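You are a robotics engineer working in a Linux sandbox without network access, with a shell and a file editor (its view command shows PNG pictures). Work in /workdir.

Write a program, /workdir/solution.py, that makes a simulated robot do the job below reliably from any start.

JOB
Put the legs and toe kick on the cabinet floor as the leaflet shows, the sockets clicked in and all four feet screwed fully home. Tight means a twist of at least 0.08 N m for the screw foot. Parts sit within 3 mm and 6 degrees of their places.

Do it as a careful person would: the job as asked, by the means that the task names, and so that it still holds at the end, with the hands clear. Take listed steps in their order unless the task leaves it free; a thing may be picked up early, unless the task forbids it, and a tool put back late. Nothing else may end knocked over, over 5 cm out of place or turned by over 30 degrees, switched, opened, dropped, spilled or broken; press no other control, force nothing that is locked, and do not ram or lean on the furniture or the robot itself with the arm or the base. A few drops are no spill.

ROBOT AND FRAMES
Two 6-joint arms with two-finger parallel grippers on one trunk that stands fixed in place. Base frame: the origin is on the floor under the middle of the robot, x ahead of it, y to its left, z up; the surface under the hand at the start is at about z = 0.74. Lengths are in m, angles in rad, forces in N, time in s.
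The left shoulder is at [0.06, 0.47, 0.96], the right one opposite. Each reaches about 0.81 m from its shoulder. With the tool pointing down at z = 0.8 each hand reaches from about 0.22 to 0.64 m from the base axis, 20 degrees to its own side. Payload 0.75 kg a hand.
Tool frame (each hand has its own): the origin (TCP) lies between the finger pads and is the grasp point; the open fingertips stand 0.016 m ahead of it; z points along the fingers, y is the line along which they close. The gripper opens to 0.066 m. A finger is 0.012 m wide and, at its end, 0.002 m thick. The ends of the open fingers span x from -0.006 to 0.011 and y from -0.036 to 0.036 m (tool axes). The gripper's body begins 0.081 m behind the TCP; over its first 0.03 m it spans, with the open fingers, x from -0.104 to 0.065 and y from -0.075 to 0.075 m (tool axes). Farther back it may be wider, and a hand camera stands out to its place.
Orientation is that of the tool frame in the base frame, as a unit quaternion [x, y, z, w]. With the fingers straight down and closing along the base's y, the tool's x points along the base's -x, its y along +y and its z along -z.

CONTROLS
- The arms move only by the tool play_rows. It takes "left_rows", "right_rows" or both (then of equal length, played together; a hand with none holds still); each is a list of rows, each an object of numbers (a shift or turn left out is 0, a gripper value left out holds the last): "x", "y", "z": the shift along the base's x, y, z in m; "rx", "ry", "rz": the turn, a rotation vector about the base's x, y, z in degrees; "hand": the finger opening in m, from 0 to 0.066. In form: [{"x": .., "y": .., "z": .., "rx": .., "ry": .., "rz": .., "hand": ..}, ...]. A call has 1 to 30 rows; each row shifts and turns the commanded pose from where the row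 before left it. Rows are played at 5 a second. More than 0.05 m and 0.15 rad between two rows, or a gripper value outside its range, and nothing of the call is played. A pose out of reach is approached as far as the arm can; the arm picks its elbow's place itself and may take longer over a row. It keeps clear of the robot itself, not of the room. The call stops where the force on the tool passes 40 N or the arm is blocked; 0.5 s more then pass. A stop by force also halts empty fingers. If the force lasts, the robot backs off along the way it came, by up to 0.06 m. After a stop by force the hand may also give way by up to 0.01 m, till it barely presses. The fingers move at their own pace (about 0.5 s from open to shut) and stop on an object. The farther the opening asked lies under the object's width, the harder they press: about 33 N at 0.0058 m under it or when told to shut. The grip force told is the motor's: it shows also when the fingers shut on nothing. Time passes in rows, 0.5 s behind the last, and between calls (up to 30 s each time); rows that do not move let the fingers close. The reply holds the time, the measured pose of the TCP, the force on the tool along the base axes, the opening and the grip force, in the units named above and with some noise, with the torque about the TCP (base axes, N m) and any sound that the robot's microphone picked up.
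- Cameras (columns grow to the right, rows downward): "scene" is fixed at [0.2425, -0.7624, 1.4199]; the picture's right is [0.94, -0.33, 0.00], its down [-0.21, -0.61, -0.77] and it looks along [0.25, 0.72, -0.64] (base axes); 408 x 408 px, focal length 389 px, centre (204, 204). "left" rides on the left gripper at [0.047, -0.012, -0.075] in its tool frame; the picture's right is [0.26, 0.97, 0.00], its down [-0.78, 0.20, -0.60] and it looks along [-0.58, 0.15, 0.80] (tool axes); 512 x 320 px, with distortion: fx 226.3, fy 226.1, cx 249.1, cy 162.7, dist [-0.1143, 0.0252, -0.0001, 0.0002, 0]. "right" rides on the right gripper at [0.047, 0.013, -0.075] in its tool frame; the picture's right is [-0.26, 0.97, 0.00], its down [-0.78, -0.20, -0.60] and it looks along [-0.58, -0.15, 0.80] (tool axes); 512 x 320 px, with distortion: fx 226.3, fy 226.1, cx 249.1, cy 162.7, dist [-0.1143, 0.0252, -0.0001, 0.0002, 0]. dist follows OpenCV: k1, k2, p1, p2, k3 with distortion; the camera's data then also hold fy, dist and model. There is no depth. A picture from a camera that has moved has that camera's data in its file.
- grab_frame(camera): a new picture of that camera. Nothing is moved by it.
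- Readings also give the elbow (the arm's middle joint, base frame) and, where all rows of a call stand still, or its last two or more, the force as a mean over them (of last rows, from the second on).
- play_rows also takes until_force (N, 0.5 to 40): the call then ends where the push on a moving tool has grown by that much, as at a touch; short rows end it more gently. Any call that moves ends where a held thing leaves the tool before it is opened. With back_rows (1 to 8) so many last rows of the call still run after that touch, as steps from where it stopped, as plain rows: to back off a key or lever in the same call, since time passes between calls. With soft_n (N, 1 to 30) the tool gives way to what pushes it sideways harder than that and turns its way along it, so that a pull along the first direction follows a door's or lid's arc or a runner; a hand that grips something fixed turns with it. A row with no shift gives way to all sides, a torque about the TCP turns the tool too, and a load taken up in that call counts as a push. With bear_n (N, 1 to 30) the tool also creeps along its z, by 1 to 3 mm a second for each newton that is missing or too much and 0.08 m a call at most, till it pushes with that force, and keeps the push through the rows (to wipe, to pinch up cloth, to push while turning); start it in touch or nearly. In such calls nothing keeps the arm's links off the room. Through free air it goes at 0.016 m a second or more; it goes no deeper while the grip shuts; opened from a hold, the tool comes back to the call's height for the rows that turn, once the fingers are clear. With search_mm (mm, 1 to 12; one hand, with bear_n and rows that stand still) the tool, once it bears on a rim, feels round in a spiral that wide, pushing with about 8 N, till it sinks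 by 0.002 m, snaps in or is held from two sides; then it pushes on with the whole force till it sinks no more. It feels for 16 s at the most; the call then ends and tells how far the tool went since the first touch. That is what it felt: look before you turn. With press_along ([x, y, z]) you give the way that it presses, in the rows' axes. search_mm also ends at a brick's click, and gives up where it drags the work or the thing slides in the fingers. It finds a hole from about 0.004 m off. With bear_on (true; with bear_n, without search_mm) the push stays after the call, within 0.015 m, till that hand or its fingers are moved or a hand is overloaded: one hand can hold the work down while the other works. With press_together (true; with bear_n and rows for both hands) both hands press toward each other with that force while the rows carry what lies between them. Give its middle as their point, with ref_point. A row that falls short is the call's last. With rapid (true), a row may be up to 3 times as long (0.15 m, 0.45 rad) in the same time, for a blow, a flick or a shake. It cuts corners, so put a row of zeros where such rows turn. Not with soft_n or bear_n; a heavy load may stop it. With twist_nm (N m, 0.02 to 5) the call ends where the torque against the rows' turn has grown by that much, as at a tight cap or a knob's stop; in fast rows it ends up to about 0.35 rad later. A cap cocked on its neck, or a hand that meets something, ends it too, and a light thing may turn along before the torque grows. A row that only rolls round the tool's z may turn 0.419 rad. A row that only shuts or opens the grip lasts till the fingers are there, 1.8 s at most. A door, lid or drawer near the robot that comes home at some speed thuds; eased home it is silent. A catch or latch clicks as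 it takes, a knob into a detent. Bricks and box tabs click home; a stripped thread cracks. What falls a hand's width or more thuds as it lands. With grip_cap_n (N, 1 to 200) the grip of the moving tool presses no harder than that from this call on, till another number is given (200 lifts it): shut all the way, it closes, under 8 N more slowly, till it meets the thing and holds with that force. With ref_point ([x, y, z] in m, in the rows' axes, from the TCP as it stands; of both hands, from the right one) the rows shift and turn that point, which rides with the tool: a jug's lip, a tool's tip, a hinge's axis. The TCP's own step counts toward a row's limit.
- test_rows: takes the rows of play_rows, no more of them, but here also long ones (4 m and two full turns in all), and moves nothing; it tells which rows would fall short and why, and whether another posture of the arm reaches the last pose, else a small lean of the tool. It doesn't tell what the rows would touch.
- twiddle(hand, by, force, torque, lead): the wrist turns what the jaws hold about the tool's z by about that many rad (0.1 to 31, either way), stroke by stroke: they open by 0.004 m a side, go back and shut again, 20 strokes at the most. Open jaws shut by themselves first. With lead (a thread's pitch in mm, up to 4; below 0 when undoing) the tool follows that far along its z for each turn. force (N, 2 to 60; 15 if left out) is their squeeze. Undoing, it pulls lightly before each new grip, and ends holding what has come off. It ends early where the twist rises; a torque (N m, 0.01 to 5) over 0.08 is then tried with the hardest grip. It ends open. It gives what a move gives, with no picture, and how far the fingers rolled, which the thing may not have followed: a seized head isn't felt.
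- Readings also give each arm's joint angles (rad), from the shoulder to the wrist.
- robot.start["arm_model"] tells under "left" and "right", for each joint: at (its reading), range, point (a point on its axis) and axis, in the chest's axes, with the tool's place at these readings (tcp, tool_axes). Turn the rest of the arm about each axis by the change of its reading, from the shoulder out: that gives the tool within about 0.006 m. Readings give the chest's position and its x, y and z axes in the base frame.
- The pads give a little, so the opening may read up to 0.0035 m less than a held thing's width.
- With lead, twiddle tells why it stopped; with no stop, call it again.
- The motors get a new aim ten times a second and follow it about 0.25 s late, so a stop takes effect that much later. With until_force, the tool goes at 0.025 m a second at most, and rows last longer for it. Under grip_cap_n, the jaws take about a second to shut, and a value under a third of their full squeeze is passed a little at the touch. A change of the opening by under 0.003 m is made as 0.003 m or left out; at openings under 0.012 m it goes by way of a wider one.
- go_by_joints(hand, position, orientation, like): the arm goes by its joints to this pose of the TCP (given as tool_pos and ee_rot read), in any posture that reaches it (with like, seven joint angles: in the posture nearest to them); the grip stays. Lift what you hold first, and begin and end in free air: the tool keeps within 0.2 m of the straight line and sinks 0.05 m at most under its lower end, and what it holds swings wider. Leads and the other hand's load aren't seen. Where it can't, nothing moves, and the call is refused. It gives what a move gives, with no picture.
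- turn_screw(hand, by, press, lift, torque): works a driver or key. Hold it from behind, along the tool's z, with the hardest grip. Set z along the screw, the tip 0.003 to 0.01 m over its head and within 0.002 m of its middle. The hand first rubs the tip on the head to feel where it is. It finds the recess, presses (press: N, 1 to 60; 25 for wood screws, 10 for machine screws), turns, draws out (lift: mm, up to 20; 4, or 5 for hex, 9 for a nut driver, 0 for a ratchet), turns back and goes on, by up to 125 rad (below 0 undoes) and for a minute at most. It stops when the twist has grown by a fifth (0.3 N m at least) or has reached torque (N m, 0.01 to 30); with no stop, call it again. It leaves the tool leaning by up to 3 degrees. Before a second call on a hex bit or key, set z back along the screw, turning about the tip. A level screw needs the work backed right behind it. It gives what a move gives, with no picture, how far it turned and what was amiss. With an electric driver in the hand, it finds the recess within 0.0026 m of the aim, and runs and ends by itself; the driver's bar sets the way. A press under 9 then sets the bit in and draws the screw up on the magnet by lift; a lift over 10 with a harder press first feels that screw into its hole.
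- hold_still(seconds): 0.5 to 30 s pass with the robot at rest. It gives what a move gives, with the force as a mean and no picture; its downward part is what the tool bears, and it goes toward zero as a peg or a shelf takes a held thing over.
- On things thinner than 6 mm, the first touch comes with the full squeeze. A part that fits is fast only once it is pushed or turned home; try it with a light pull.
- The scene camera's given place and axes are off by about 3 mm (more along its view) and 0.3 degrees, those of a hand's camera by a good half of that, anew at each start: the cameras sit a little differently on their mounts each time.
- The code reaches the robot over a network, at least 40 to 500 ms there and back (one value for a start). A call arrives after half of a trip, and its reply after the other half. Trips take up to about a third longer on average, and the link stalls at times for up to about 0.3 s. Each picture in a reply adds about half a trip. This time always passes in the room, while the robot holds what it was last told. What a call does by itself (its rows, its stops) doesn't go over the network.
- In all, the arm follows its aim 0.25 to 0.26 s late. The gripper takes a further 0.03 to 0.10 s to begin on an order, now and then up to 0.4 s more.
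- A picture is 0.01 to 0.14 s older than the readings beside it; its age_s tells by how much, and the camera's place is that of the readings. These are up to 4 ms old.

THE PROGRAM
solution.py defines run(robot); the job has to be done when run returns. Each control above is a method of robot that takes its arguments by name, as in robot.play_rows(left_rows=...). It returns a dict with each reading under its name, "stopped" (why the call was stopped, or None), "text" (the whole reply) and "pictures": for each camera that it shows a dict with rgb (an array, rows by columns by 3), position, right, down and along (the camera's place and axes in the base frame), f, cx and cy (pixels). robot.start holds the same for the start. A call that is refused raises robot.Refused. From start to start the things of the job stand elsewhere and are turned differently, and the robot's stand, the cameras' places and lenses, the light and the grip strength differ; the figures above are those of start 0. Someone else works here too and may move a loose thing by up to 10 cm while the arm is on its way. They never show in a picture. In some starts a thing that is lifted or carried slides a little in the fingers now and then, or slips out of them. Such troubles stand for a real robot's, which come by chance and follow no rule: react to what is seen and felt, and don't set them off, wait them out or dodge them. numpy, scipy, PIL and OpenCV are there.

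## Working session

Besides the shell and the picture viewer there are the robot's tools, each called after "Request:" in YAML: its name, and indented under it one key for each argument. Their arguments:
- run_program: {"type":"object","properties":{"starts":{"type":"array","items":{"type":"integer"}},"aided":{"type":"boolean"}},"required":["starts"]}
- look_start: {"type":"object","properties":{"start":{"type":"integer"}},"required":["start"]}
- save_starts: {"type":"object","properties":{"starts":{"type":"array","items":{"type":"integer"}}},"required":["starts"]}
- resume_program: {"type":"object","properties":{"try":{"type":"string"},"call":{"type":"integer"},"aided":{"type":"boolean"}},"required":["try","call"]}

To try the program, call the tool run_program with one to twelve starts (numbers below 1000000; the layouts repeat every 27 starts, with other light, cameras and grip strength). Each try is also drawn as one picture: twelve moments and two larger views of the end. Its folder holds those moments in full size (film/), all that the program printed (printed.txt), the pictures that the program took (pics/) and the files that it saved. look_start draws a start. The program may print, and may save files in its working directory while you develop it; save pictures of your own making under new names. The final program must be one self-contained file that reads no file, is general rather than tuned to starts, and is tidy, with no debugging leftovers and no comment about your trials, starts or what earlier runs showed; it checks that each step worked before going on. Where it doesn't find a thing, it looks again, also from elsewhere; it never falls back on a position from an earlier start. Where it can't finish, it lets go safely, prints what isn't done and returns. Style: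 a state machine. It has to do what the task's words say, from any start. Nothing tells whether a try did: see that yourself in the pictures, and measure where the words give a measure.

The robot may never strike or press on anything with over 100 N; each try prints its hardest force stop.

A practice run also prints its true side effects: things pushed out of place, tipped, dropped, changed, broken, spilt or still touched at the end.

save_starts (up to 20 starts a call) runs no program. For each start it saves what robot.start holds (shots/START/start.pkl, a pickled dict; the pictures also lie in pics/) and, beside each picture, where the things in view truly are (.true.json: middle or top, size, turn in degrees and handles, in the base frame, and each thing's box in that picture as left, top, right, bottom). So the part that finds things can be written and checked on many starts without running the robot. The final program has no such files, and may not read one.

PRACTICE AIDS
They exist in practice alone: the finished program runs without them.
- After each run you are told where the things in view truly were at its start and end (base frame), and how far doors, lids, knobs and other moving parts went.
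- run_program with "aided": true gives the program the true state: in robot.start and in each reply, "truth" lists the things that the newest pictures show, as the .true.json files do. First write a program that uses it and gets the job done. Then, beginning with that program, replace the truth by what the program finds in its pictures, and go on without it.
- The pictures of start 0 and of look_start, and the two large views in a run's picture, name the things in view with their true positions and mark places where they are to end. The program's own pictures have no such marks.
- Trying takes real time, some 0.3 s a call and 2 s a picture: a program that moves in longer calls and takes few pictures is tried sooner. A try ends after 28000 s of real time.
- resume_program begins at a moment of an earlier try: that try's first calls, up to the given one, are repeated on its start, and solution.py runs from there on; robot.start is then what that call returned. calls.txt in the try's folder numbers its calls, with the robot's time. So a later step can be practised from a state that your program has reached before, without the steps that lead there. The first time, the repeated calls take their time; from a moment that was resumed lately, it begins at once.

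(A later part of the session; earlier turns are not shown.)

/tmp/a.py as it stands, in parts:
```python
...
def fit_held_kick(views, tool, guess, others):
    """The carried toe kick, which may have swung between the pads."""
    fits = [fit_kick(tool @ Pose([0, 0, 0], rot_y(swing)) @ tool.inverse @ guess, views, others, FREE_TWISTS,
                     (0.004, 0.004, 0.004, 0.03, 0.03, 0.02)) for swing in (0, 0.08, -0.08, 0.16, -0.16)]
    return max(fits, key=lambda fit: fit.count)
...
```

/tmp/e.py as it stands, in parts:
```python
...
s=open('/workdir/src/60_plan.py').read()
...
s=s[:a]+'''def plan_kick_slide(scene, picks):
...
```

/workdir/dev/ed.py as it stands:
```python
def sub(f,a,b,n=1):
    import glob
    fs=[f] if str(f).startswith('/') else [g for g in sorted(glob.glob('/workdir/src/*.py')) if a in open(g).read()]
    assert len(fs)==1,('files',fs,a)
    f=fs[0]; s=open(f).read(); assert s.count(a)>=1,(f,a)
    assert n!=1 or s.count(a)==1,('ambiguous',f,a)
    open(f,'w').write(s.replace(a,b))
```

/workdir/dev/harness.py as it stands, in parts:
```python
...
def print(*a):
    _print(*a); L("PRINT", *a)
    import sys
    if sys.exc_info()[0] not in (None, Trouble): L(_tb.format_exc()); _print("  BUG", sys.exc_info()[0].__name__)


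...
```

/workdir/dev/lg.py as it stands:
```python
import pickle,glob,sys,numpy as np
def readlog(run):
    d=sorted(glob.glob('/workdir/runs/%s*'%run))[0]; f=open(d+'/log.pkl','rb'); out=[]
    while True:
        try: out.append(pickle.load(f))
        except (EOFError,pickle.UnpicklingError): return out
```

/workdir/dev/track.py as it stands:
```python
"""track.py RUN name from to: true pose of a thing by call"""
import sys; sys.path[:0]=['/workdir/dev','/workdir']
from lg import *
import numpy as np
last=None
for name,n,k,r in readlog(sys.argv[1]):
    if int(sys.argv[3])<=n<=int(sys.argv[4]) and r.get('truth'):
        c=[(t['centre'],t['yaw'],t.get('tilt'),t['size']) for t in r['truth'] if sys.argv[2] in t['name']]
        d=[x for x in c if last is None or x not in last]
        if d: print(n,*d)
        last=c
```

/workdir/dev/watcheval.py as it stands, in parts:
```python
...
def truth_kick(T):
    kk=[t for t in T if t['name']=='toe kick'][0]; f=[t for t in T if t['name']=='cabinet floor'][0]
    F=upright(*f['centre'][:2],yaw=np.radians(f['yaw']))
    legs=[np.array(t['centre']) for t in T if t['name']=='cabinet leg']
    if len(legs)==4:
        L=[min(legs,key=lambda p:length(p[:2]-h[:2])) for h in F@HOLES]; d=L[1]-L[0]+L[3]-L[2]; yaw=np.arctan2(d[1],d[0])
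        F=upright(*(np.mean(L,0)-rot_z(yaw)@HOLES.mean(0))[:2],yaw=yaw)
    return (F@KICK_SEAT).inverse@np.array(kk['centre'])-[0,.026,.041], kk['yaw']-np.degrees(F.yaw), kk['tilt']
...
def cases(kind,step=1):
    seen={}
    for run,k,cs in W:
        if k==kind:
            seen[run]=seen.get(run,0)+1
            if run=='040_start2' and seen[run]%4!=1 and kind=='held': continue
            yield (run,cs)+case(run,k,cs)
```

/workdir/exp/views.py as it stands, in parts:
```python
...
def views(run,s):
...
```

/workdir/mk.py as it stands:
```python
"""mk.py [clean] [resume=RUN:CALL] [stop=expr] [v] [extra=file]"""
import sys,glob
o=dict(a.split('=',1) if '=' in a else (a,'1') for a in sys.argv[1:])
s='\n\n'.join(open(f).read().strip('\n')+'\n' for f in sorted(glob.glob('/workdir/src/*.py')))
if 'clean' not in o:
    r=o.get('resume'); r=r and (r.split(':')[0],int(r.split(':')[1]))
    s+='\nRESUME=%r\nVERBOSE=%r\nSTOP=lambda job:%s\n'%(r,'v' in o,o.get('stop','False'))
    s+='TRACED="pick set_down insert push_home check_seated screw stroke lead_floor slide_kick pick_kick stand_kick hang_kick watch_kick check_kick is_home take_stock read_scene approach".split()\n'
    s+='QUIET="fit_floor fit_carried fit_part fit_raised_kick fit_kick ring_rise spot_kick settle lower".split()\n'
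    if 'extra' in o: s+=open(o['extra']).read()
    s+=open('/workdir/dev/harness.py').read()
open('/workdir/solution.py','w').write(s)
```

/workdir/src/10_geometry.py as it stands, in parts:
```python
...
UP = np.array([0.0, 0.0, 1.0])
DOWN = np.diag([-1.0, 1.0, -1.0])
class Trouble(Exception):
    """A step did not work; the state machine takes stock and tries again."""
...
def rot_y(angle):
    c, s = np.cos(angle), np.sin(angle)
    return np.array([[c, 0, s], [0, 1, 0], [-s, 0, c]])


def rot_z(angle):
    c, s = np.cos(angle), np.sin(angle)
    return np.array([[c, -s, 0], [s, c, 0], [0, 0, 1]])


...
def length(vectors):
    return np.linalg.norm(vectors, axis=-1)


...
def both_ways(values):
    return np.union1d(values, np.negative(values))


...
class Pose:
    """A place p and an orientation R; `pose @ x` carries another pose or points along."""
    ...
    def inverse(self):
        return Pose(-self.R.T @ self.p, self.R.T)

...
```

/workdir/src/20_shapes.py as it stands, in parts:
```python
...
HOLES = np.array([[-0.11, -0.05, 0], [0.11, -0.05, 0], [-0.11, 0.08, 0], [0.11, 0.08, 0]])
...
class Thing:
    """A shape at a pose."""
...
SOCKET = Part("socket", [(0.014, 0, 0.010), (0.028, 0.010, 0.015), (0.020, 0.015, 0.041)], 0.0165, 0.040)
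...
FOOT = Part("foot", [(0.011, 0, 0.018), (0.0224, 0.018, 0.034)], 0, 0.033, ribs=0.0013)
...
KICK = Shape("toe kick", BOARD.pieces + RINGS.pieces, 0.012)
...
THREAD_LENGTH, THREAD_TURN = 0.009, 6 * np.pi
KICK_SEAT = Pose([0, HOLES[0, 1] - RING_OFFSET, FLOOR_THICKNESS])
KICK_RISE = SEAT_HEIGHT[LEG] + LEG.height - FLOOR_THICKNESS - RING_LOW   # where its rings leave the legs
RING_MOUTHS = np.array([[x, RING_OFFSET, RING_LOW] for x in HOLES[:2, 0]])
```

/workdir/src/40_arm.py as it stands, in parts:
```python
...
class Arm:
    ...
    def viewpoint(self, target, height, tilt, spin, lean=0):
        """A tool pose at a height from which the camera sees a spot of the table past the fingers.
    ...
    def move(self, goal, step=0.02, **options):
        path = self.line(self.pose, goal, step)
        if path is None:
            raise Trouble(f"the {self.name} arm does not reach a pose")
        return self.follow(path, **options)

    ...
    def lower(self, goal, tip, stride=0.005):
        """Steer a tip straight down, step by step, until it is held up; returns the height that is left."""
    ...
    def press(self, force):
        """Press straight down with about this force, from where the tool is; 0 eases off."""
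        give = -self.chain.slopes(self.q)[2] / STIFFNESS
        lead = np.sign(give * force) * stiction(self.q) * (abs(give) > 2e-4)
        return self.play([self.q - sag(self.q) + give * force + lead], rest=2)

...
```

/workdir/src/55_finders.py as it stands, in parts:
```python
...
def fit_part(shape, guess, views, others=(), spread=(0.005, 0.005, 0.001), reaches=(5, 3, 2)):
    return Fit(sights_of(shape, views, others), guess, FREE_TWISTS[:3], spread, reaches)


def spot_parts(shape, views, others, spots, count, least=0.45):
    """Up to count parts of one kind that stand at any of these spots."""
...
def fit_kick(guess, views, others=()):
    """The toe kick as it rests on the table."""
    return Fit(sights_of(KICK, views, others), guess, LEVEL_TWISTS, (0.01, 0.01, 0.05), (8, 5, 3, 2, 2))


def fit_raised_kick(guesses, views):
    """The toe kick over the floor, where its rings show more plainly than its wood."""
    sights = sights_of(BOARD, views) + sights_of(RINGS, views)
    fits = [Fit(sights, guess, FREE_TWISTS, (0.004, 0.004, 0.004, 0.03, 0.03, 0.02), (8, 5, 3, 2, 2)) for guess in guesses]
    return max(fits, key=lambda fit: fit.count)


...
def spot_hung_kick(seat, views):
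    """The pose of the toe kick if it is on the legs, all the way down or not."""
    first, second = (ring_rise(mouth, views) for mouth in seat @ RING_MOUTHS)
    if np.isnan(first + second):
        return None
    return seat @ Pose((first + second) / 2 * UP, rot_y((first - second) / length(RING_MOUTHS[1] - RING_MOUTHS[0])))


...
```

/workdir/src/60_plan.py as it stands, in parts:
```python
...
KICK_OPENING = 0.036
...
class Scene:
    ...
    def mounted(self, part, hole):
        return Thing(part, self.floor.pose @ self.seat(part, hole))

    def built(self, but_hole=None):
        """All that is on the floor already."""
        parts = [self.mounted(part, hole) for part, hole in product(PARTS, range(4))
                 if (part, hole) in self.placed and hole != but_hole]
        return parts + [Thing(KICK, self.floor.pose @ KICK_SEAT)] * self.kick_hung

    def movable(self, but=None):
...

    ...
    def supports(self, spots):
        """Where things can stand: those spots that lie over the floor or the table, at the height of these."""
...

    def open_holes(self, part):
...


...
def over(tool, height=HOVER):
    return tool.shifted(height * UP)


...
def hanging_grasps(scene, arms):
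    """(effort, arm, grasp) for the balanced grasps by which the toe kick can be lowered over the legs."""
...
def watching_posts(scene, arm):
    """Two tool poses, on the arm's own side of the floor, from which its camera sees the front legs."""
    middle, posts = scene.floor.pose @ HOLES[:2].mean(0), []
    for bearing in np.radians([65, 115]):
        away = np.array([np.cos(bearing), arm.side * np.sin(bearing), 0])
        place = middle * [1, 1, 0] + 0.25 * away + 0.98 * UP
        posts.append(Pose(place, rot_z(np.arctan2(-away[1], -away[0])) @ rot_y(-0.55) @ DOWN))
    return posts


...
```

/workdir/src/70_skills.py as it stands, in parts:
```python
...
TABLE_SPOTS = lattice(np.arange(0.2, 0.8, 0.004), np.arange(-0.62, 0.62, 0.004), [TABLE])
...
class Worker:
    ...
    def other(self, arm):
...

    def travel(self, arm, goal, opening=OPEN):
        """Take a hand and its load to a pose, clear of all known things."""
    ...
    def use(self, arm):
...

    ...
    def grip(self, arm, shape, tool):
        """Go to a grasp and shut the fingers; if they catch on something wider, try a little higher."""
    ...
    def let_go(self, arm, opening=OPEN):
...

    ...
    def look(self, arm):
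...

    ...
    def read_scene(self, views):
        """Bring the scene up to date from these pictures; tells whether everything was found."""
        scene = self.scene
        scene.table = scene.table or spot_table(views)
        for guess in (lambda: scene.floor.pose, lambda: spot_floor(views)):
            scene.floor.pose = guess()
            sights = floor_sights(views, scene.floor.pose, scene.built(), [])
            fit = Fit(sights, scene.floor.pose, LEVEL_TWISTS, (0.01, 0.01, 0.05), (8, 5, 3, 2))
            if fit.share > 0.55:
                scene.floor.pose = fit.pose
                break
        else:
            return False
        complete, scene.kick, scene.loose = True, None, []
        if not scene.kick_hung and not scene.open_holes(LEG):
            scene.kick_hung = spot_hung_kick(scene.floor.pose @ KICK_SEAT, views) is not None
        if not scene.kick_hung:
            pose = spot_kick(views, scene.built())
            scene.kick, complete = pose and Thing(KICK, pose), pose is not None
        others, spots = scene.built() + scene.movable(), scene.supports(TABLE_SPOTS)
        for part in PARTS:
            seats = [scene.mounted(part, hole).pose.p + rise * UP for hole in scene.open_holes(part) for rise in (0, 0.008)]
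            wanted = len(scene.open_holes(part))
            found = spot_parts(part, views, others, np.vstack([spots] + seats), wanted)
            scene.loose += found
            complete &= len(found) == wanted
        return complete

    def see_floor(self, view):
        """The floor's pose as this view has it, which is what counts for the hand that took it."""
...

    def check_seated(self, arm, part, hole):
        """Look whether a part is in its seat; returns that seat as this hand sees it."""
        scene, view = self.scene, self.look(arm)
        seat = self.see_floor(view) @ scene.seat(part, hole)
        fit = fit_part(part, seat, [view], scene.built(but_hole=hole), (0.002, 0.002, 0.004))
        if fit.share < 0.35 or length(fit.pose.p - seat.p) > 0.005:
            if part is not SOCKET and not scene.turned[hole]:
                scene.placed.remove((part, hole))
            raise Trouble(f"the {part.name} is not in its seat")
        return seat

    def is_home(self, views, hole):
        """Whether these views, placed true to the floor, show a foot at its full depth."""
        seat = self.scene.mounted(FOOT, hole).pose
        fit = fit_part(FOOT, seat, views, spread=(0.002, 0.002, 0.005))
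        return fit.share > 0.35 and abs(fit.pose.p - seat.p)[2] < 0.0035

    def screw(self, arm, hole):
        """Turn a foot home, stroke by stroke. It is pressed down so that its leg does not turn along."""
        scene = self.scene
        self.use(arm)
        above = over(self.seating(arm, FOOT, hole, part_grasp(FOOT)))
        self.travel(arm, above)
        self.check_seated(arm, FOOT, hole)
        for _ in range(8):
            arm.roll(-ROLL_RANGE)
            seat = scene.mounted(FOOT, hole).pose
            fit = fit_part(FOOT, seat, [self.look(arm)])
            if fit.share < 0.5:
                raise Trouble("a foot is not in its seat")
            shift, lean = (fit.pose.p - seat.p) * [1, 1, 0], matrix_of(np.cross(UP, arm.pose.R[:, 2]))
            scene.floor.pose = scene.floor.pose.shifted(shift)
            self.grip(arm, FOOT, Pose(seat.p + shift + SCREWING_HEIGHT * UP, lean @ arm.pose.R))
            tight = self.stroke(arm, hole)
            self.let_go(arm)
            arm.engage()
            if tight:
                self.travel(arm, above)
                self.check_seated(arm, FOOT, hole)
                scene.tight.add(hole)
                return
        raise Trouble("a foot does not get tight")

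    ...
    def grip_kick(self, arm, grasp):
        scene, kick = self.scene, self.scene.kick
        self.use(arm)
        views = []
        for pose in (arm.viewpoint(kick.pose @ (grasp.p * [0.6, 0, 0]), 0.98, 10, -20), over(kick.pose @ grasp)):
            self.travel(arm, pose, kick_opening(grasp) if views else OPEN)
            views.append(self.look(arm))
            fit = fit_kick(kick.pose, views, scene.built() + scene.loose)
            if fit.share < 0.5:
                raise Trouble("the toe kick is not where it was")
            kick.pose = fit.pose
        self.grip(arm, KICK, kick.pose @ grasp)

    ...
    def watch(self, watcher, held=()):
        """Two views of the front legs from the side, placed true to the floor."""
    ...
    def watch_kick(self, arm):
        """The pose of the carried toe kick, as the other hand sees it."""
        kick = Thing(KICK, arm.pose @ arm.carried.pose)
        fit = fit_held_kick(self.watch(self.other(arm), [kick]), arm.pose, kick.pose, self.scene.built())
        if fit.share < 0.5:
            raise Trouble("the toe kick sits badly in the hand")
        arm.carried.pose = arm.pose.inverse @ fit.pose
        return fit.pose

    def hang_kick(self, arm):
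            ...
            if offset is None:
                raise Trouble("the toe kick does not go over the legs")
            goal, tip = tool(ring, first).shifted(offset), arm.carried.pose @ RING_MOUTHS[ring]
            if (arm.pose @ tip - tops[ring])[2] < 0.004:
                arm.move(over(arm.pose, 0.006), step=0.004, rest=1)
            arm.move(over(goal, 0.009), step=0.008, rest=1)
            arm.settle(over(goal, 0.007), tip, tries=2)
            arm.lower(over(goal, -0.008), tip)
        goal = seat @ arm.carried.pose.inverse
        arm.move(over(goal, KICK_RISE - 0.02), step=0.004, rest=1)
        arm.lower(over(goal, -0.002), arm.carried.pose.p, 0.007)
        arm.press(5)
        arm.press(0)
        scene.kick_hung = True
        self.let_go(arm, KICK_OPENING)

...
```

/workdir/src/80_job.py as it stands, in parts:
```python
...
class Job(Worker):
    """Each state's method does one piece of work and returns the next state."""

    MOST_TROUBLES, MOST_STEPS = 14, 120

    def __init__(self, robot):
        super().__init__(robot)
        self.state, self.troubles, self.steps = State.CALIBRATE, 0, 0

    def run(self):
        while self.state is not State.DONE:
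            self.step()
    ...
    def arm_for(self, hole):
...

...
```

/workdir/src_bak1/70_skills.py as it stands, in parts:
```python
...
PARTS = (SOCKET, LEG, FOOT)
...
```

```bash
cd /workdir; cat > /tmp/e3.py <<'EOF'
exec(open('/workdir/dev/ed.py').read())
import re
def between(f,a,b,new):
    f='/workdir/src/'+f; s=open(f).read(); i=s.index(a); j=s.index(b,i) if b else len(s)
    open(f,'w').write(s[:i]+new+s[j:])
sub(0,'''    middle, posts = scene.floor.pose @ HOLES[:2].mean(0), []
    for bearing in np.radians([65, 115]):
        away = np.array([np.cos(bearing), arm.side * np.sin(bearing), 0])
        place = middle * [1, 1, 0] + 0.25 * away + 0.98 * UP
        posts.append(Pose(place, rot_z(np.arctan2(-away[1], -away[0])) @ rot_y(-0.55) @ DOWN))
''','''    middle, posts = scene.floor.pose @ HOLES[:2].mean(0) + [0, 0.05 * arm.side, 0], []
    for bearing in np.radians([65, 115]):
        away = np.array([np.cos(bearing), arm.side * np.sin(bearing), 0])
        place = middle * [1, 1, 0] + 0.23 * away + 0.98 * UP
        posts.append(Pose(place, rot_z(np.arctan2(-away[1], -away[0])) @ rot_y(-0.6) @ DOWN))
''')
between('70_skills.py','    def check_seated(','    def screw(','''    def check_seated(self, arm, part, hole):
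        """Look whether a part is in its seat, if need be also from farther off."""
        scene, here = self.scene, arm.pose
        for spin in (None, 0, 70):
            if spin is not None:
                self.travel(arm, arm.viewpoint(scene.floor.pose @ (0.6 * HOLES[hole]), 1.02, 10, spin))
            view = self.look(arm)
            seat = self.see_floor(view) @ scene.seat(part, hole)
            fit = fit_part(part, seat, [view], scene.built(but_hole=hole), (0.002, 0.002, 0.004))
            if fit.share > 0.42 and length(fit.pose.p - seat.p) < 0.005:
                return None if spin is None else self.travel(arm, here)
        if part is not SOCKET and not scene.turned[hole]:
            scene.placed.remove((part, hole))
        raise Trouble(f"the {part.name} is not in its seat")

    def is_home(self, views, hole):
        """Whether these views, placed true to the floor, show a foot at its full depth."""
        seat = self.scene.mounted(FOOT, hole).pose
        fits = [fit_part(FOOT, over(seat, rise), views, spread=(0.0005, 0.0005, 0.005)) for rise in (0, THREAD_LENGTH)]
        fit = max(fits, key=lambda fit: fit.count)
        return fit.share > 0.35 and abs(fit.pose.p - seat.p)[2] < 0.0035

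''')
sub(0,'''        others, spots = scene.built() + scene.movable(), scene.supports(TABLE_SPOTS)
        for part in PARTS:
            seats = [scene.mounted(part, hole).pose.p + rise * UP for hole in scene.open_holes(part) for rise in (0, 0.008)]
            wanted = len(scene.open_holes(part))
            found = spot_parts(part, views, others, np.vstack([spots] + seats), wanted)
''','''        for (below, part), hole in product(zip(PARTS, PARTS[1:]), range(4)):
            if (below, hole) in scene.placed and spot_parts(part, views, [], scene.mounted(part, hole).pose.p[None], 1):
                scene.placed.add((part, hole))
        in_holes = [scene.mounted(SOCKET, hole).pose.p + 0.004 * UP for hole in scene.open_holes(SOCKET)]
        others, spots = scene.built() + scene.movable(), np.vstack([scene.supports(TABLE_SPOTS)] + in_holes)
        for part in PARTS:
            wanted = len(scene.open_holes(part))
            found = spot_parts(part, views, others, spots, wanted)
''')
sub(0,'''            fit = fit_kick(kick.pose, views, scene.built() + scene.loose)
            if fit.share < 0.5:
                raise Trouble("the toe kick is not where it was")
            kick.pose = fit.pose
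''','''            for evidence in (views[-1:], views):
                fit = fit_kick(kick.pose, evidence, scene.built() + scene.loose)
                if fit.share < 0.5:
                    raise Trouble("the toe kick is not where it was")
            kick.pose = fit.pose
''')
sub(0,'''        kick = Thing(KICK, arm.pose @ arm.carried.pose)
        fit = fit_held_kick(self.watch(self.other(arm), [kick]), arm.pose, kick.pose, self.scene.built())
''','''        swings = [arm.pose @ Pose([0, 0, 0], rot_y(swing)) @ arm.carried.pose for swing in both_ways([0, 0.08, 0.16])]
        fit = fit_raised_kick(swings, self.watch(self.other(arm), [Thing(KICK, arm.pose @ arm.carried.pose)]))
''')
between('70_skills.py','        goal = seat @ arm.carried.pose.inverse\n',None,'''        self.seat_kick(arm)

    def seat_kick(self, arm):
        """Bring the toe kick down its legs; after each look it is set upright and centred anew."""
        scene = self.scene
        seat = scene.floor.pose @ KICK_SEAT
        for _ in range(4):
            goal, height = seat @ arm.carried.pose.inverse, (arm.pose @ arm.carried.pose.p - seat.p)[2]
            arm.move(over(goal, np.clip(height, 0.008, KICK_RISE - 0.02)), step=0.004, rest=1)
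            arm.lower(over(goal, -0.003), arm.carried.pose.p, 0.007)
            if is_down(seat, self.watch_kick(arm)):
                break
        arm.press(5)
        arm.press(0)
        scene.kick_hung = True
        self.let_go(arm, KICK_OPENING)

    def check_kick(self):
        """Look whether the toe kick is all the way down its legs; if not, take it again and seat it."""
        scene = self.scene
        seat = scene.floor.pose @ KICK_SEAT
        watcher = min(self.arms, key=lambda arm: min(length(post.p - arm.pose.p) for post in watching_posts(scene, arm)))
        self.use(watcher)
        pose = spot_hung_kick(seat, self.watch(watcher))
        scene.kick_hung, scene.kick_down = pose is not None, pose is not None and is_down(seat, pose)
        if pose is None:
            raise Trouble("the toe kick is not on the legs")
        if not scene.kick_down:
            (_, arm, grasp), local = hanging_grasps(scene, self.arms)[0], scene.floor.pose.inverse @ pose
            self.use(arm)
            self.travel(arm, over(pose @ grasp), KICK_OPENING)
            self.grip(arm, KICK, self.see_floor(self.look(arm)) @ local @ grasp)
            scene.kick_hung, arm.carried = False, Thing(KICK, grasp.inverse)
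            self.seat_kick(arm)
''')
sub(0,'''    return seat @ Pose((first + second) / 2 * UP, rot_y((first - second) / length(RING_MOUTHS[1] - RING_MOUTHS[0])))
''','''    slant = (first - second) / length(RING_MOUTHS[1] - RING_MOUTHS[0])
    fit = fit_raised_kick([seat @ Pose((first + second) / 2 * UP, rot_y(slant))], views)
    return fit.pose if fit.share > 0.5 else None


def is_down(seat, pose):
    """Whether the toe kick, seen at a pose, is in its seat."""
    miss = abs(seat.inverse @ (pose @ RING_MOUTHS) - RING_MOUTHS)
    return miss.max() < 0.0035 and pose.lean < 0.07
''')
EOF
python /tmp/e3.py; cat > /tmp/d.py <<'EOF'
exec(open('/workdir/dev/watcheval.py').read())
for run,cs,job,arm,vs,kick in cases('hung'):
    place(job,vs,kick); seat=job.scene.floor.pose@KICK_SEAT
    p=spot_hung_kick(seat,vs)
    t=truth_kick(vs[-1].truth)
    print(run,cs,p and (seat.inverse@(p@RING_MOUTHS)-RING_MOUTHS).ravel()*1e3,p and '%.1f'%np.degrees(p.lean),p and is_down(seat,p),'truth',t[0]*1e3,t[2])
n=bad=0
for run,cs,job,arm,vs,kick in cases('home'):
    place(job,vs,kick)
    for h in range(4):
        if job.arm_for(h) is vs[0].arm:
            n+=1; ok=job.is_home(vs,h); bad+=not ok
            seat=job.scene.mounted(FOOT,h).pose
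            fits=[fit_part(FOOT, over(seat, rise), vs, spread=(0.0005, 0.0005, 0.005)) for rise in (0, THREAD_LENGTH)]
            if not ok or n%8==0: print(run,cs,h,ok,*['%s %.2f %d'%((f.pose.p-seat.p)*1e3,f.share,f.count) for f in fits])
print(n,bad)
EOF
python /tmp/d.py
```

```text
040_start10 (449, 452) [0.1 0.4 0.7 0.1 0.1 1.2] 0.2 True truth [0.8 0.6 0. ] 0
040_start11 (414, 417) [-0.4 -1.9  1.2 -0.4 -1.6  0.4] 0.4 True truth [-0.6 -1.8  0. ] 0
040_start12 (438, 441) [-1.6 -1.   1.6 -1.6 -1.   1.1] 0.2 True truth [-1.7 -1.   0. ] 0
040_start13 (431, 434) [ 1.6 -0.4  0.5  1.6  0.5  1.2] 0.2 True truth [ 1.  -0.1  0. ] 0
040_start14 (434, 437) [-0.2  0.2  1.7 -0.2  0.2  0.6] 0.3 True truth [0.  0.4 0. ] 0
040_start2 (493, 496) [-1.4 -0.2 -0.3 -1.4 -2.3  0. ] 1.1 True truth [-1.  -1.5  0. ] 1
040_start2 (863, 866) [ 1.1  0.4 -0.2  1.1 -1.8 -0.3] 1.2 True truth [ 0.7 -0.3 -1. ] 1
040_start2 (1131, 1134) [ 1.  -1.4 -0.5  1.  -1.9 -0.5] 2.5 True truth [ 0.9 -0.8 -1. ] 3
040_start2 (1460, 1463) [ 1.6 -1.1  0.7  1.6 -1.5  0.6] 0.1 True truth [ 1.7 -1.4  0. ] 0
040_start3 (402, 405) [ 0.9 -0.7  0.8  0.9 -1.1  1.6] 0.4 True truth [ 1.1 -0.7  0. ] 0
040_start6 (512, 515) [-2.3  0.2  1.4 -2.3  0.6  1. ] 0.1 True truth [-1.4  0.8  0. ] 0
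040_start7 (443, 446) [ 0.7 -0.4  1.9  0.7  1.6  1.1] 0.4 True truth [0.2 0.7 0. ] 0
040_start8 (484, 487) [ 0.5  0.9 11.8  0.5 -0.1 12.8] 9.8 False truth [-0.3  1.1  9. ] 10
040_start8 (528, 531) [ 0.   0.3 11.3  0.  -0.5 10.9] 9.5 False truth [-0.3  1.1  9. ] 10
040_start8 (571, 574) None None None truth [-0.3  1.1  9. ] 10
040_start8 (623, 626) [-2.1 -0.3  2.5 -2.1 -0.8  3.3] 2.6 True truth [-2.6 -0.3  1. ] 3
040_start8 (662, 665) [ 0.2 -1.5  0.5  0.2 -1.3  1.2] 0.2 True truth [-0.2 -1.7  0. ] 0
040_start9 (396, 399) [-0.9  0.8  1.8 -0.9  1.6  1.1] 1.0 True truth [-1.1  1.5  0. ] 1
040_start12 (840, 843) 3 True [ 0.   0.3 -1.6] 0.53 47 [-0.3  0.2  4.4] 0.44 32
040_start13 (774, 777) 3 True [ 0.1  0.6 -1.4] 0.61 51 [0.1 0.3 2.7] 0.51 39
040_start13 (911, 914) 2 True [ 0.4 -0.2 -1.2] 0.61 44 [0.1 0.  4.9] 0.42 30
040_start14 (835, 838) 2 True [-0.4 -0.5 -1.5] 0.69 51 [-0.5 -0.1  3.8] 0.43 32
040_start14 (961, 964) 3 True [ 0.1  0.3 -1.4] 0.64 47 [-0.5  0.3  2.9] 0.47 35
040_start14 (1129, 1132) 2 True [ 0.  -0.6 -1.9] 0.70 51 [-0.2 -0.2  3.1] 0.46 33
040_start3 (810, 813) 2 True [-0.1 -0.2 -1.4] 0.59 53 [-0.4 -0.   2.7] 0.45 37
040_start3 (945, 948) 2 True [-0.3 -0.4 -1.4] 0.61 51 [-0.6 -0.3  0. ] 0.52 42
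040_start6 (945, 948) 3 True [ 0.1  0.4 -1. ] 0.58 43 [0.5 0.  4. ] 0.43 32
040_start7 (811, 814) 3 True [-0.2  0.1 -1.4] 0.54 51 [-0.1  0.2  1.8] 0.47 40
040_start8 (1018, 1021) 3 True [-0.2  0.6 -1.3] 0.60 52 [-0.3  0.8 -1.3] 0.63 54
040_start8 (1145, 1148) 2 True [ 0.2  0.1 -1.1] 0.56 41 [0.1 0.1 5.5] 0.40 29
100 0
```

```bash
cd /workdir; cat > /tmp/e4.py <<'EOF'
exec(open('/workdir/dev/ed.py').read())
sub(0,'''def is_down(seat, pose):
    """Whether the toe kick, seen at a pose, is in its seat."""
    miss = abs(seat.inverse @ (pose @ RING_MOUTHS) - RING_MOUTHS)
    return miss.max() < 0.0035 and pose.lean < 0.07
''','''def kick_miss(seat, pose):
    """How far the toe kick is seen from its seat; its lean counts too, and its height is the least sure."""
    middle = RING_MOUTHS.mean(0)
    return max(length((pose @ middle - seat @ middle) * [1, 1, 0.5]), 0.04 * pose.lean)
''')
sub(0,"if is_down(seat, self.watch_kick(arm)):","if kick_miss(seat, self.watch_kick(arm)) < 0.0018:")
sub(0,'''        scene.kick_hung, scene.kick_down = pose is not None, pose is not None and is_down(seat, pose)
        if pose is None:
            raise Trouble("the toe kick is not on the legs")
        if not scene.kick_down:
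''','''        if pose is None:
            scene.kick_hung = False
            raise Trouble("the toe kick is not on the legs")
        scene.kick_down = kick_miss(seat, pose) < 0.0026
        if not scene.kick_down:
''')
sub(0,"MOST_TROUBLES, MOST_STEPS = 14, 120","MOST_TROUBLES, MOST_STEPS = 14, 90")
sub('/workdir/mk.py',"hang_kick watch_kick","hang_kick seat_kick watch_kick")
sub('/workdir/mk.py',"ring_rise spot_kick","ring_rise kick_miss spot_kick")
EOF
python /tmp/e4.py; python mk.py v resume=040_start8:403 "stop=job.troubles>1 or job.scene.kick_down"
```

```text
(no output)
```

Request:
resume_program:
  try: "040_start8"
  call: 403
  aided: true

```text
start 8: the program ran to its end; ended at 1001 s after 58 calls; force stops 3, the hardest at 40 N; side effects: none; picture: runs/041_start8/film.png
truly, at the start (base frame, m): cabinet floor middle [0.462, 0.031, 0.749], turned -90.0 degrees; cabinet leg middle [0.621, 0.372, 0.782], turned 48.0 degrees; cabinet leg middle [0.56, 0.278, 0.782], turned -21.0 degrees; cabinet leg middle [0.486, -0.169, 0.782], turned -6.0 degrees; cabinet leg middle [0.616, -0.248, 0.782], turned 30.0 degrees; toe kick middle [0.662, 0.107, 0.781], turned 98.0 degrees; leg socket middle [0.386, 0.252, 0.76], turned 137.0 degrees; leg socket middle [0.496, 0.45, 0.76], turned -112.0 degrees; leg socket middle [0.479, 0.258, 0.76], turned -76.0 degrees; leg socket middle [0.396, 0.407, 0.76], turned -13.0 degrees; screw foot middle [0.418, -0.178, 0.757], turned -24.0 degrees; screw foot middle [0.474, -0.284, 0.757], turned -75.0 degrees; screw foot middle [0.36, -0.277, 0.757], turned -105.0 degrees; screw foot middle [0.584, -0.423, 0.757], turned 61.0 degrees
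truly, at the end (base frame, m): cabinet floor middle [0.398, 0.015, 0.749], turned -98.0 degrees; cabinet leg middle [0.364, 0.131, 0.806], turned -8.0 degrees; cabinet leg middle [0.493, 0.113, 0.806], turned -129.0 degrees; cabinet leg middle [0.461, -0.105, 0.806], turned 46.0 degrees; cabinet leg middle [0.332, -0.086, 0.806], turned 64.0 degrees; toe kick middle [0.337, 0.024, 0.799], turned -98.0 degrees; leg socket middle [0.364, 0.131, 0.768], turned 105.0 degrees; leg socket middle [0.461, -0.105, 0.768], turned -106.0 degrees; leg socket middle [0.332, -0.086, 0.768], turned -102.0 degrees; leg socket middle [0.493, 0.113, 0.768], turned -132.0 degrees; screw foot middle [0.418, -0.178, 0.757], turned -24.0 degrees; screw foot middle [0.474, -0.284, 0.757], turned -75.0 degrees; screw foot middle [0.584, -0.423, 0.757], turned 61.0 degrees
troubles 0 calls 461
```

```bash
cd /workdir; grep -v "=fit_floor" runs/041_start8/log.txt | cut -c1-170 | tail -75; python dev/track.py 041_start8 "toe kick" 415 470 | cut -c1-60 | paste - - 
```

```text
  #408 t894 l 17  p [582.6 330.5 869.3] F [-16.6   5.2   1.1] M [-10.   4.  -2.] o36.0 
  =fit_kick#409 <[582.7 329.6 740. ] y75.7 l0.0> share 0.83 n 147
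  =fit_kick#409 <[582.2 328.5 740. ] y75.4 l0.0> share 0.87 n 314
  > approach L <[582.2 328.5 810. ] y-104.6 l0.0> #409
    #410 t895 l 4  p [587.  329.1 823.8] F [-0.3  0.8  5.3] M [ 3. 34.  0.] o36.0 
    #411 t897 l 5  p [586.7 328.9 810.2] F [ 6.6 -2.3  6.1] M [17. 32.  0.] o36.0 
    =settle#411 0.8
  #412 t898 l 4  p [586.5 328.9 809.9] F [ 4.8 -2.   6.4] M [14. 16.  0.] o11.6 
  #413 t900 l 6  p [583.1 330.  847.3] F [ -2.5   1.2 -12. ] M [ -5. -36.   3.] o11.6 
> hang_kick L #413
  #414 t906 l 30  p [478.9 146.7 947.5] F [ 25.8 -20.4   2. ] M [23. 22.  1.] o11.6 
  #415 t913 l 30  p [312.2  24.2 909.9] F [ 3.  -5.6  5. ] M [37.  6.  0.] o11.6 
  > watch_kick L #415
    #416 t918 r 24  p [ 250.9 -236.1  982.2] F [7.9 5.9 4.1] M [-27.  22.  14.] o66.0 
    #418 t925 r 30  p [ 447.2 -236.2  981.8] F [-18.   -4.3  -4.7] M [-14. -32. -17.] o66.0 
    #419 t927 r 4  p [ 447.5 -236.2  982.1] F [-16.1  -3.7  -2.4] M [ -7. -27. -21.] o66.0 
    =fit_raised_kick#420 <[309.2  21.6 840. ] y-97.9 l4.9> share 0.87 n 390
    = <[309.2  21.6 840. ] y-97.9 l4.9>
  #421 t929 l 5  p [312.8  23.8 892.4] F [ 1.4 -3.9  4.6] M [34. 10. -1.] o11.6 
    #422 t930 l 3  p [312.2  24.2 890. ] F [ 0.7 -1.9  2.2] M [ -9. -21.  -2.] o11.6 
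    #423 t931 l 3  p [311.3  24.2 888. ] F [ 1.8 -2.4  4.5] M [2. 8. 2.] o11.6 
  =settle#423 1.1
    #424 t932 l 4  p [309.6  25.6 883.2] F [ 3.  -4.9  4.3] M [ 37.   9. -10.] o11.6 
    #425 t934 l 4  p [311.5  26.3 877.9] F [-12.1  19.   -1.5] M [34.  5.  0.] o11.6 
    #426 t935 l 4  p [313.5  24.5 872.5] F [-6.6 11.1  0.5] M [30.  7.  0.] o11.6 
  =lower#426 -0.7
  > watch_kick L #426
    #428 t942 r 30  p [ 251.7 -235.6  981.8] F [12.2  7.7  3.9] M [-17.  27.  15.] o66.0 
    #429 t943 r 4  p [ 249.9 -234.8  982. ] F [11.5  7.3  2.8] M [-11.  32.  10.] o66.0 
    =fit_raised_kick#430 <[309.8  21.2 805.5] y-98.0 l3.9> share 0.83 n 365
    = <[309.8  21.2 805.5] y-98.0 l3.9>
  #431 t945 l 3  p [310.6  25.4 867.6] F [ 12.9 -22.9  -5.3] M [20. 19.  8.] o11.6 
    #432 t946 l 3  p [310.   27.4 869. ] F [  6.1 -12.2  -7.6] M [-12. -18.  -1.] o11.6 
    #433 t947 l 3  p [311.1  26.  871.1] F [ 10.7 -21.4  -4.4] M [36.  6. -7.] o11.6 
  =settle#433 0.5
    #434 t949 l 4  p [312.3  26.3 868.6] F [ 3.9 -8.8  2.9] M [25. 22.  2.] o11.6 
    #435 t950 l 4  p [308.7  24.4 866. ] F [ 4.1 -4.7  3.9] M [31. 21. -1.] o11.6 
    #436 t951 l 4  p [310.9  26.7 863.1] F [-1.1  0.5  2.1] M [17. -4. -2.] o11.6 
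    #437 t953 l 4  p [311.2  26.  859.3] F [ 2.5 -6.4  3.6] M [30. 10. -8.] o11.6 
    #438 t954 l 4  p [311.4  27.  856.1] F [ 0.9 -1.3  2.7] M [19. 19. -3.] o11.6 
  =lower#438 1.5
  > watch_kick L #438
    #440 t961 r 30  p [ 446.9 -235.4  984.1] F [-17.4  -4.9  -3.7] M [-11.   2.  -1.] o66.0 
    #441 t962 r 3  p [ 447.2 -235.4  984.3] F [-15.3  -4.   -2.2] M [-15.   1.  -1.] o66.0 
    =fit_raised_kick#442 <[307.3  23.7 787.4] y-98.3 l4.6> share 0.81 n 354
    = <[307.3  23.7 787.4] y-98.3 l4.6>
  > seat_kick L #442
    #443 t964 l 4  p [309.8  24.3 850.1] F [-11.5  21.5  -2.7] M [-35.  -7.  -2.] o11.6 
      #444 t966 l 5  p [312.5  21.7 844.6] F [-8.  14.   0.6] M [1. 5. 5.] o11.6 
      #445 t967 l 5  p [312.3  24.1 837.8] F [ 3.3 -5.3  4.2] M [24. 23.  3.] o11.6 
      #446 t969 l 5  p [309.5  23.5 830.8] F [ 3.5 -5.7  3.4] M [30. 25.  0.] o11.6 
      #447 t970 l 5  p [310.9  23.3 826.3] F [ 0.6 -3.6  8.3] M [62. 17. 13.] o11.6 
      #448 t972 l 4  p [311.1  23.3 826.3] F [-0.3 -1.7 13.2] M [67. 29. 11.] o11.6 
    =lower#448 2.2
    > watch_kick L #448
      #450 t978 r 30  p [ 251.1 -236.1  981.8] F [11.3  7.   3.2] M [-18.  34.  14.] o66.0 
      #451 t980 r 3  p [ 250.4 -236.   981.2] F [9.6 9.3 3.4] M [-17.  29.  11.] o66.0 
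      =fit_raised_kick#452 <[307.7  25.4 759.2] y-98.4 l0.3> share 0.75 n 311
      = <[307.7  25.4 759.2] y-98.4 l0.3>
    =kick_miss#452 0.7
    #453 t982 l 4  p [311.2  23.1 826.3] F [ 1.2 -2.2  9.5] M [-46. -25.   5.] o11.6 
    #454 t983 l 4  p [310.7  23.3 826.4] F [ 0.5 -1.7 -3.2] M [ -2. -13.  -1.] o11.6 
    #455 t984 l 4  p [310.8  24.2 826.2] F [-2.5  5.4 -2.9] M [-36.  -7.   2.] o35.5 
    #456 t986 l 5  p [309.9  26.3 872. ] F [-2.2  2.8 -8.1] M [-27. -15.   2.] o35.5 
STEP KICK call 456 t986 cpu1
> check_kick #456
  #457 t992 l 29  p [ 304.4  422.4 1022.7] F [13.3 -4.   2.9] M [ -8. -36.  -2.] o66.0 
  #459 t999 r 30  p [ 446.2 -236.7  982.3] F [-17.7  -4.7  -4.1] M [-12. -28. -17.] o66.0 
  #460 t1000 r 3  p [ 447.3 -236.3  982.3] F [-16.8  -4.1  -3.1] M [-12. -21.  -9.] o66.0 
  =ring_rise#461 0.6
  =ring_rise#461 1.6
  =fit_raised_kick#461 <[306.9  25.7 759.1] y-98.5 l0.3> share 0.83 n 575
  =kick_miss#461 1.1
STEP FEET call 461 t1000 cpu2
END call 461 t1000 cpu2
415 ([0.339, 0.022, 0.883], -98.0, 5, [0.304, 0.064, 0.082])	416 ([0.338, 0.023, 0.881], -98.0, 5, [0.304, 0.064, 0.082])
418 ([0.338, 0.023, 0.88], -98.0, 5, [0.304, 0.064, 0.082])	421 ([0.339, 0.022, 0.865], -98.0, 4, [0.304, 0.064, 0.082])
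422 ([0.339, 0.022, 0.863], -99.0, 5, [0.304, 0.064, 0.082])	423 ([0.338, 0.023, 0.861], -99.0, 4, [0.304, 0.064, 0.082])
424 ([0.336, 0.024, 0.856], -98.0, 4, [0.304, 0.064, 0.082])	425 ([0.338, 0.025, 0.85], -98.0, 4, [0.304, 0.064, 0.082])
426 ([0.34, 0.023, 0.845], -98.0, 4, [0.304, 0.064, 0.082])	428 ([0.341, 0.022, 0.845], -98.0, 4, [0.304, 0.064, 0.082])
431 ([0.337, 0.024, 0.84], -99.0, 4, [0.304, 0.064, 0.082])	432 ([0.336, 0.026, 0.841], -99.0, 4, [0.304, 0.064, 0.082])
433 ([0.337, 0.024, 0.844], -98.0, 4, [0.304, 0.064, 0.082])	434 ([0.339, 0.024, 0.841], -98.0, 4, [0.304, 0.064, 0.082])
435 ([0.335, 0.022, 0.839], -98.0, 4, [0.304, 0.064, 0.082])	436 ([0.337, 0.025, 0.836], -98.0, 5, [0.304, 0.064, 0.082])
437 ([0.338, 0.024, 0.832], -98.0, 5, [0.304, 0.064, 0.082])	438 ([0.338, 0.025, 0.829], -98.0, 4, [0.304, 0.064, 0.082])
440 ([0.337, 0.026, 0.826], -98.0, 4, [0.304, 0.064, 0.082])	443 ([0.336, 0.025, 0.822], -99.0, 1, [0.304, 0.064, 0.082])
444 ([0.339, 0.022, 0.817], -98.0, 0, [0.304, 0.064, 0.082])	445 ([0.339, 0.025, 0.81], -98.0, 0, [0.304, 0.064, 0.082])
446 ([0.337, 0.024, 0.803], -98.0, 1, [0.304, 0.064, 0.082])	447 ([0.338, 0.024, 0.799], -98.0, 0, [0.304, 0.064, 0.082])
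450 ([0.338, 0.024, 0.799], -98.0, 1, [0.304, 0.064, 0.082])	453 ([0.338, 0.024, 0.799], -98.0, 0, [0.304, 0.064, 0.082])
454 ([0.337, 0.024, 0.799], -98.0, 1, [0.304, 0.064, 0.082])	455 ([0.337, 0.024, 0.799], -98.0, 0, [0.304, 0.064, 0.082])
```

```bash
cd /workdir; rm -rf src_bak3; cp -r src src_bak3; python mk.py v "stop=job.troubles>5"
```

```text
(no output)
```

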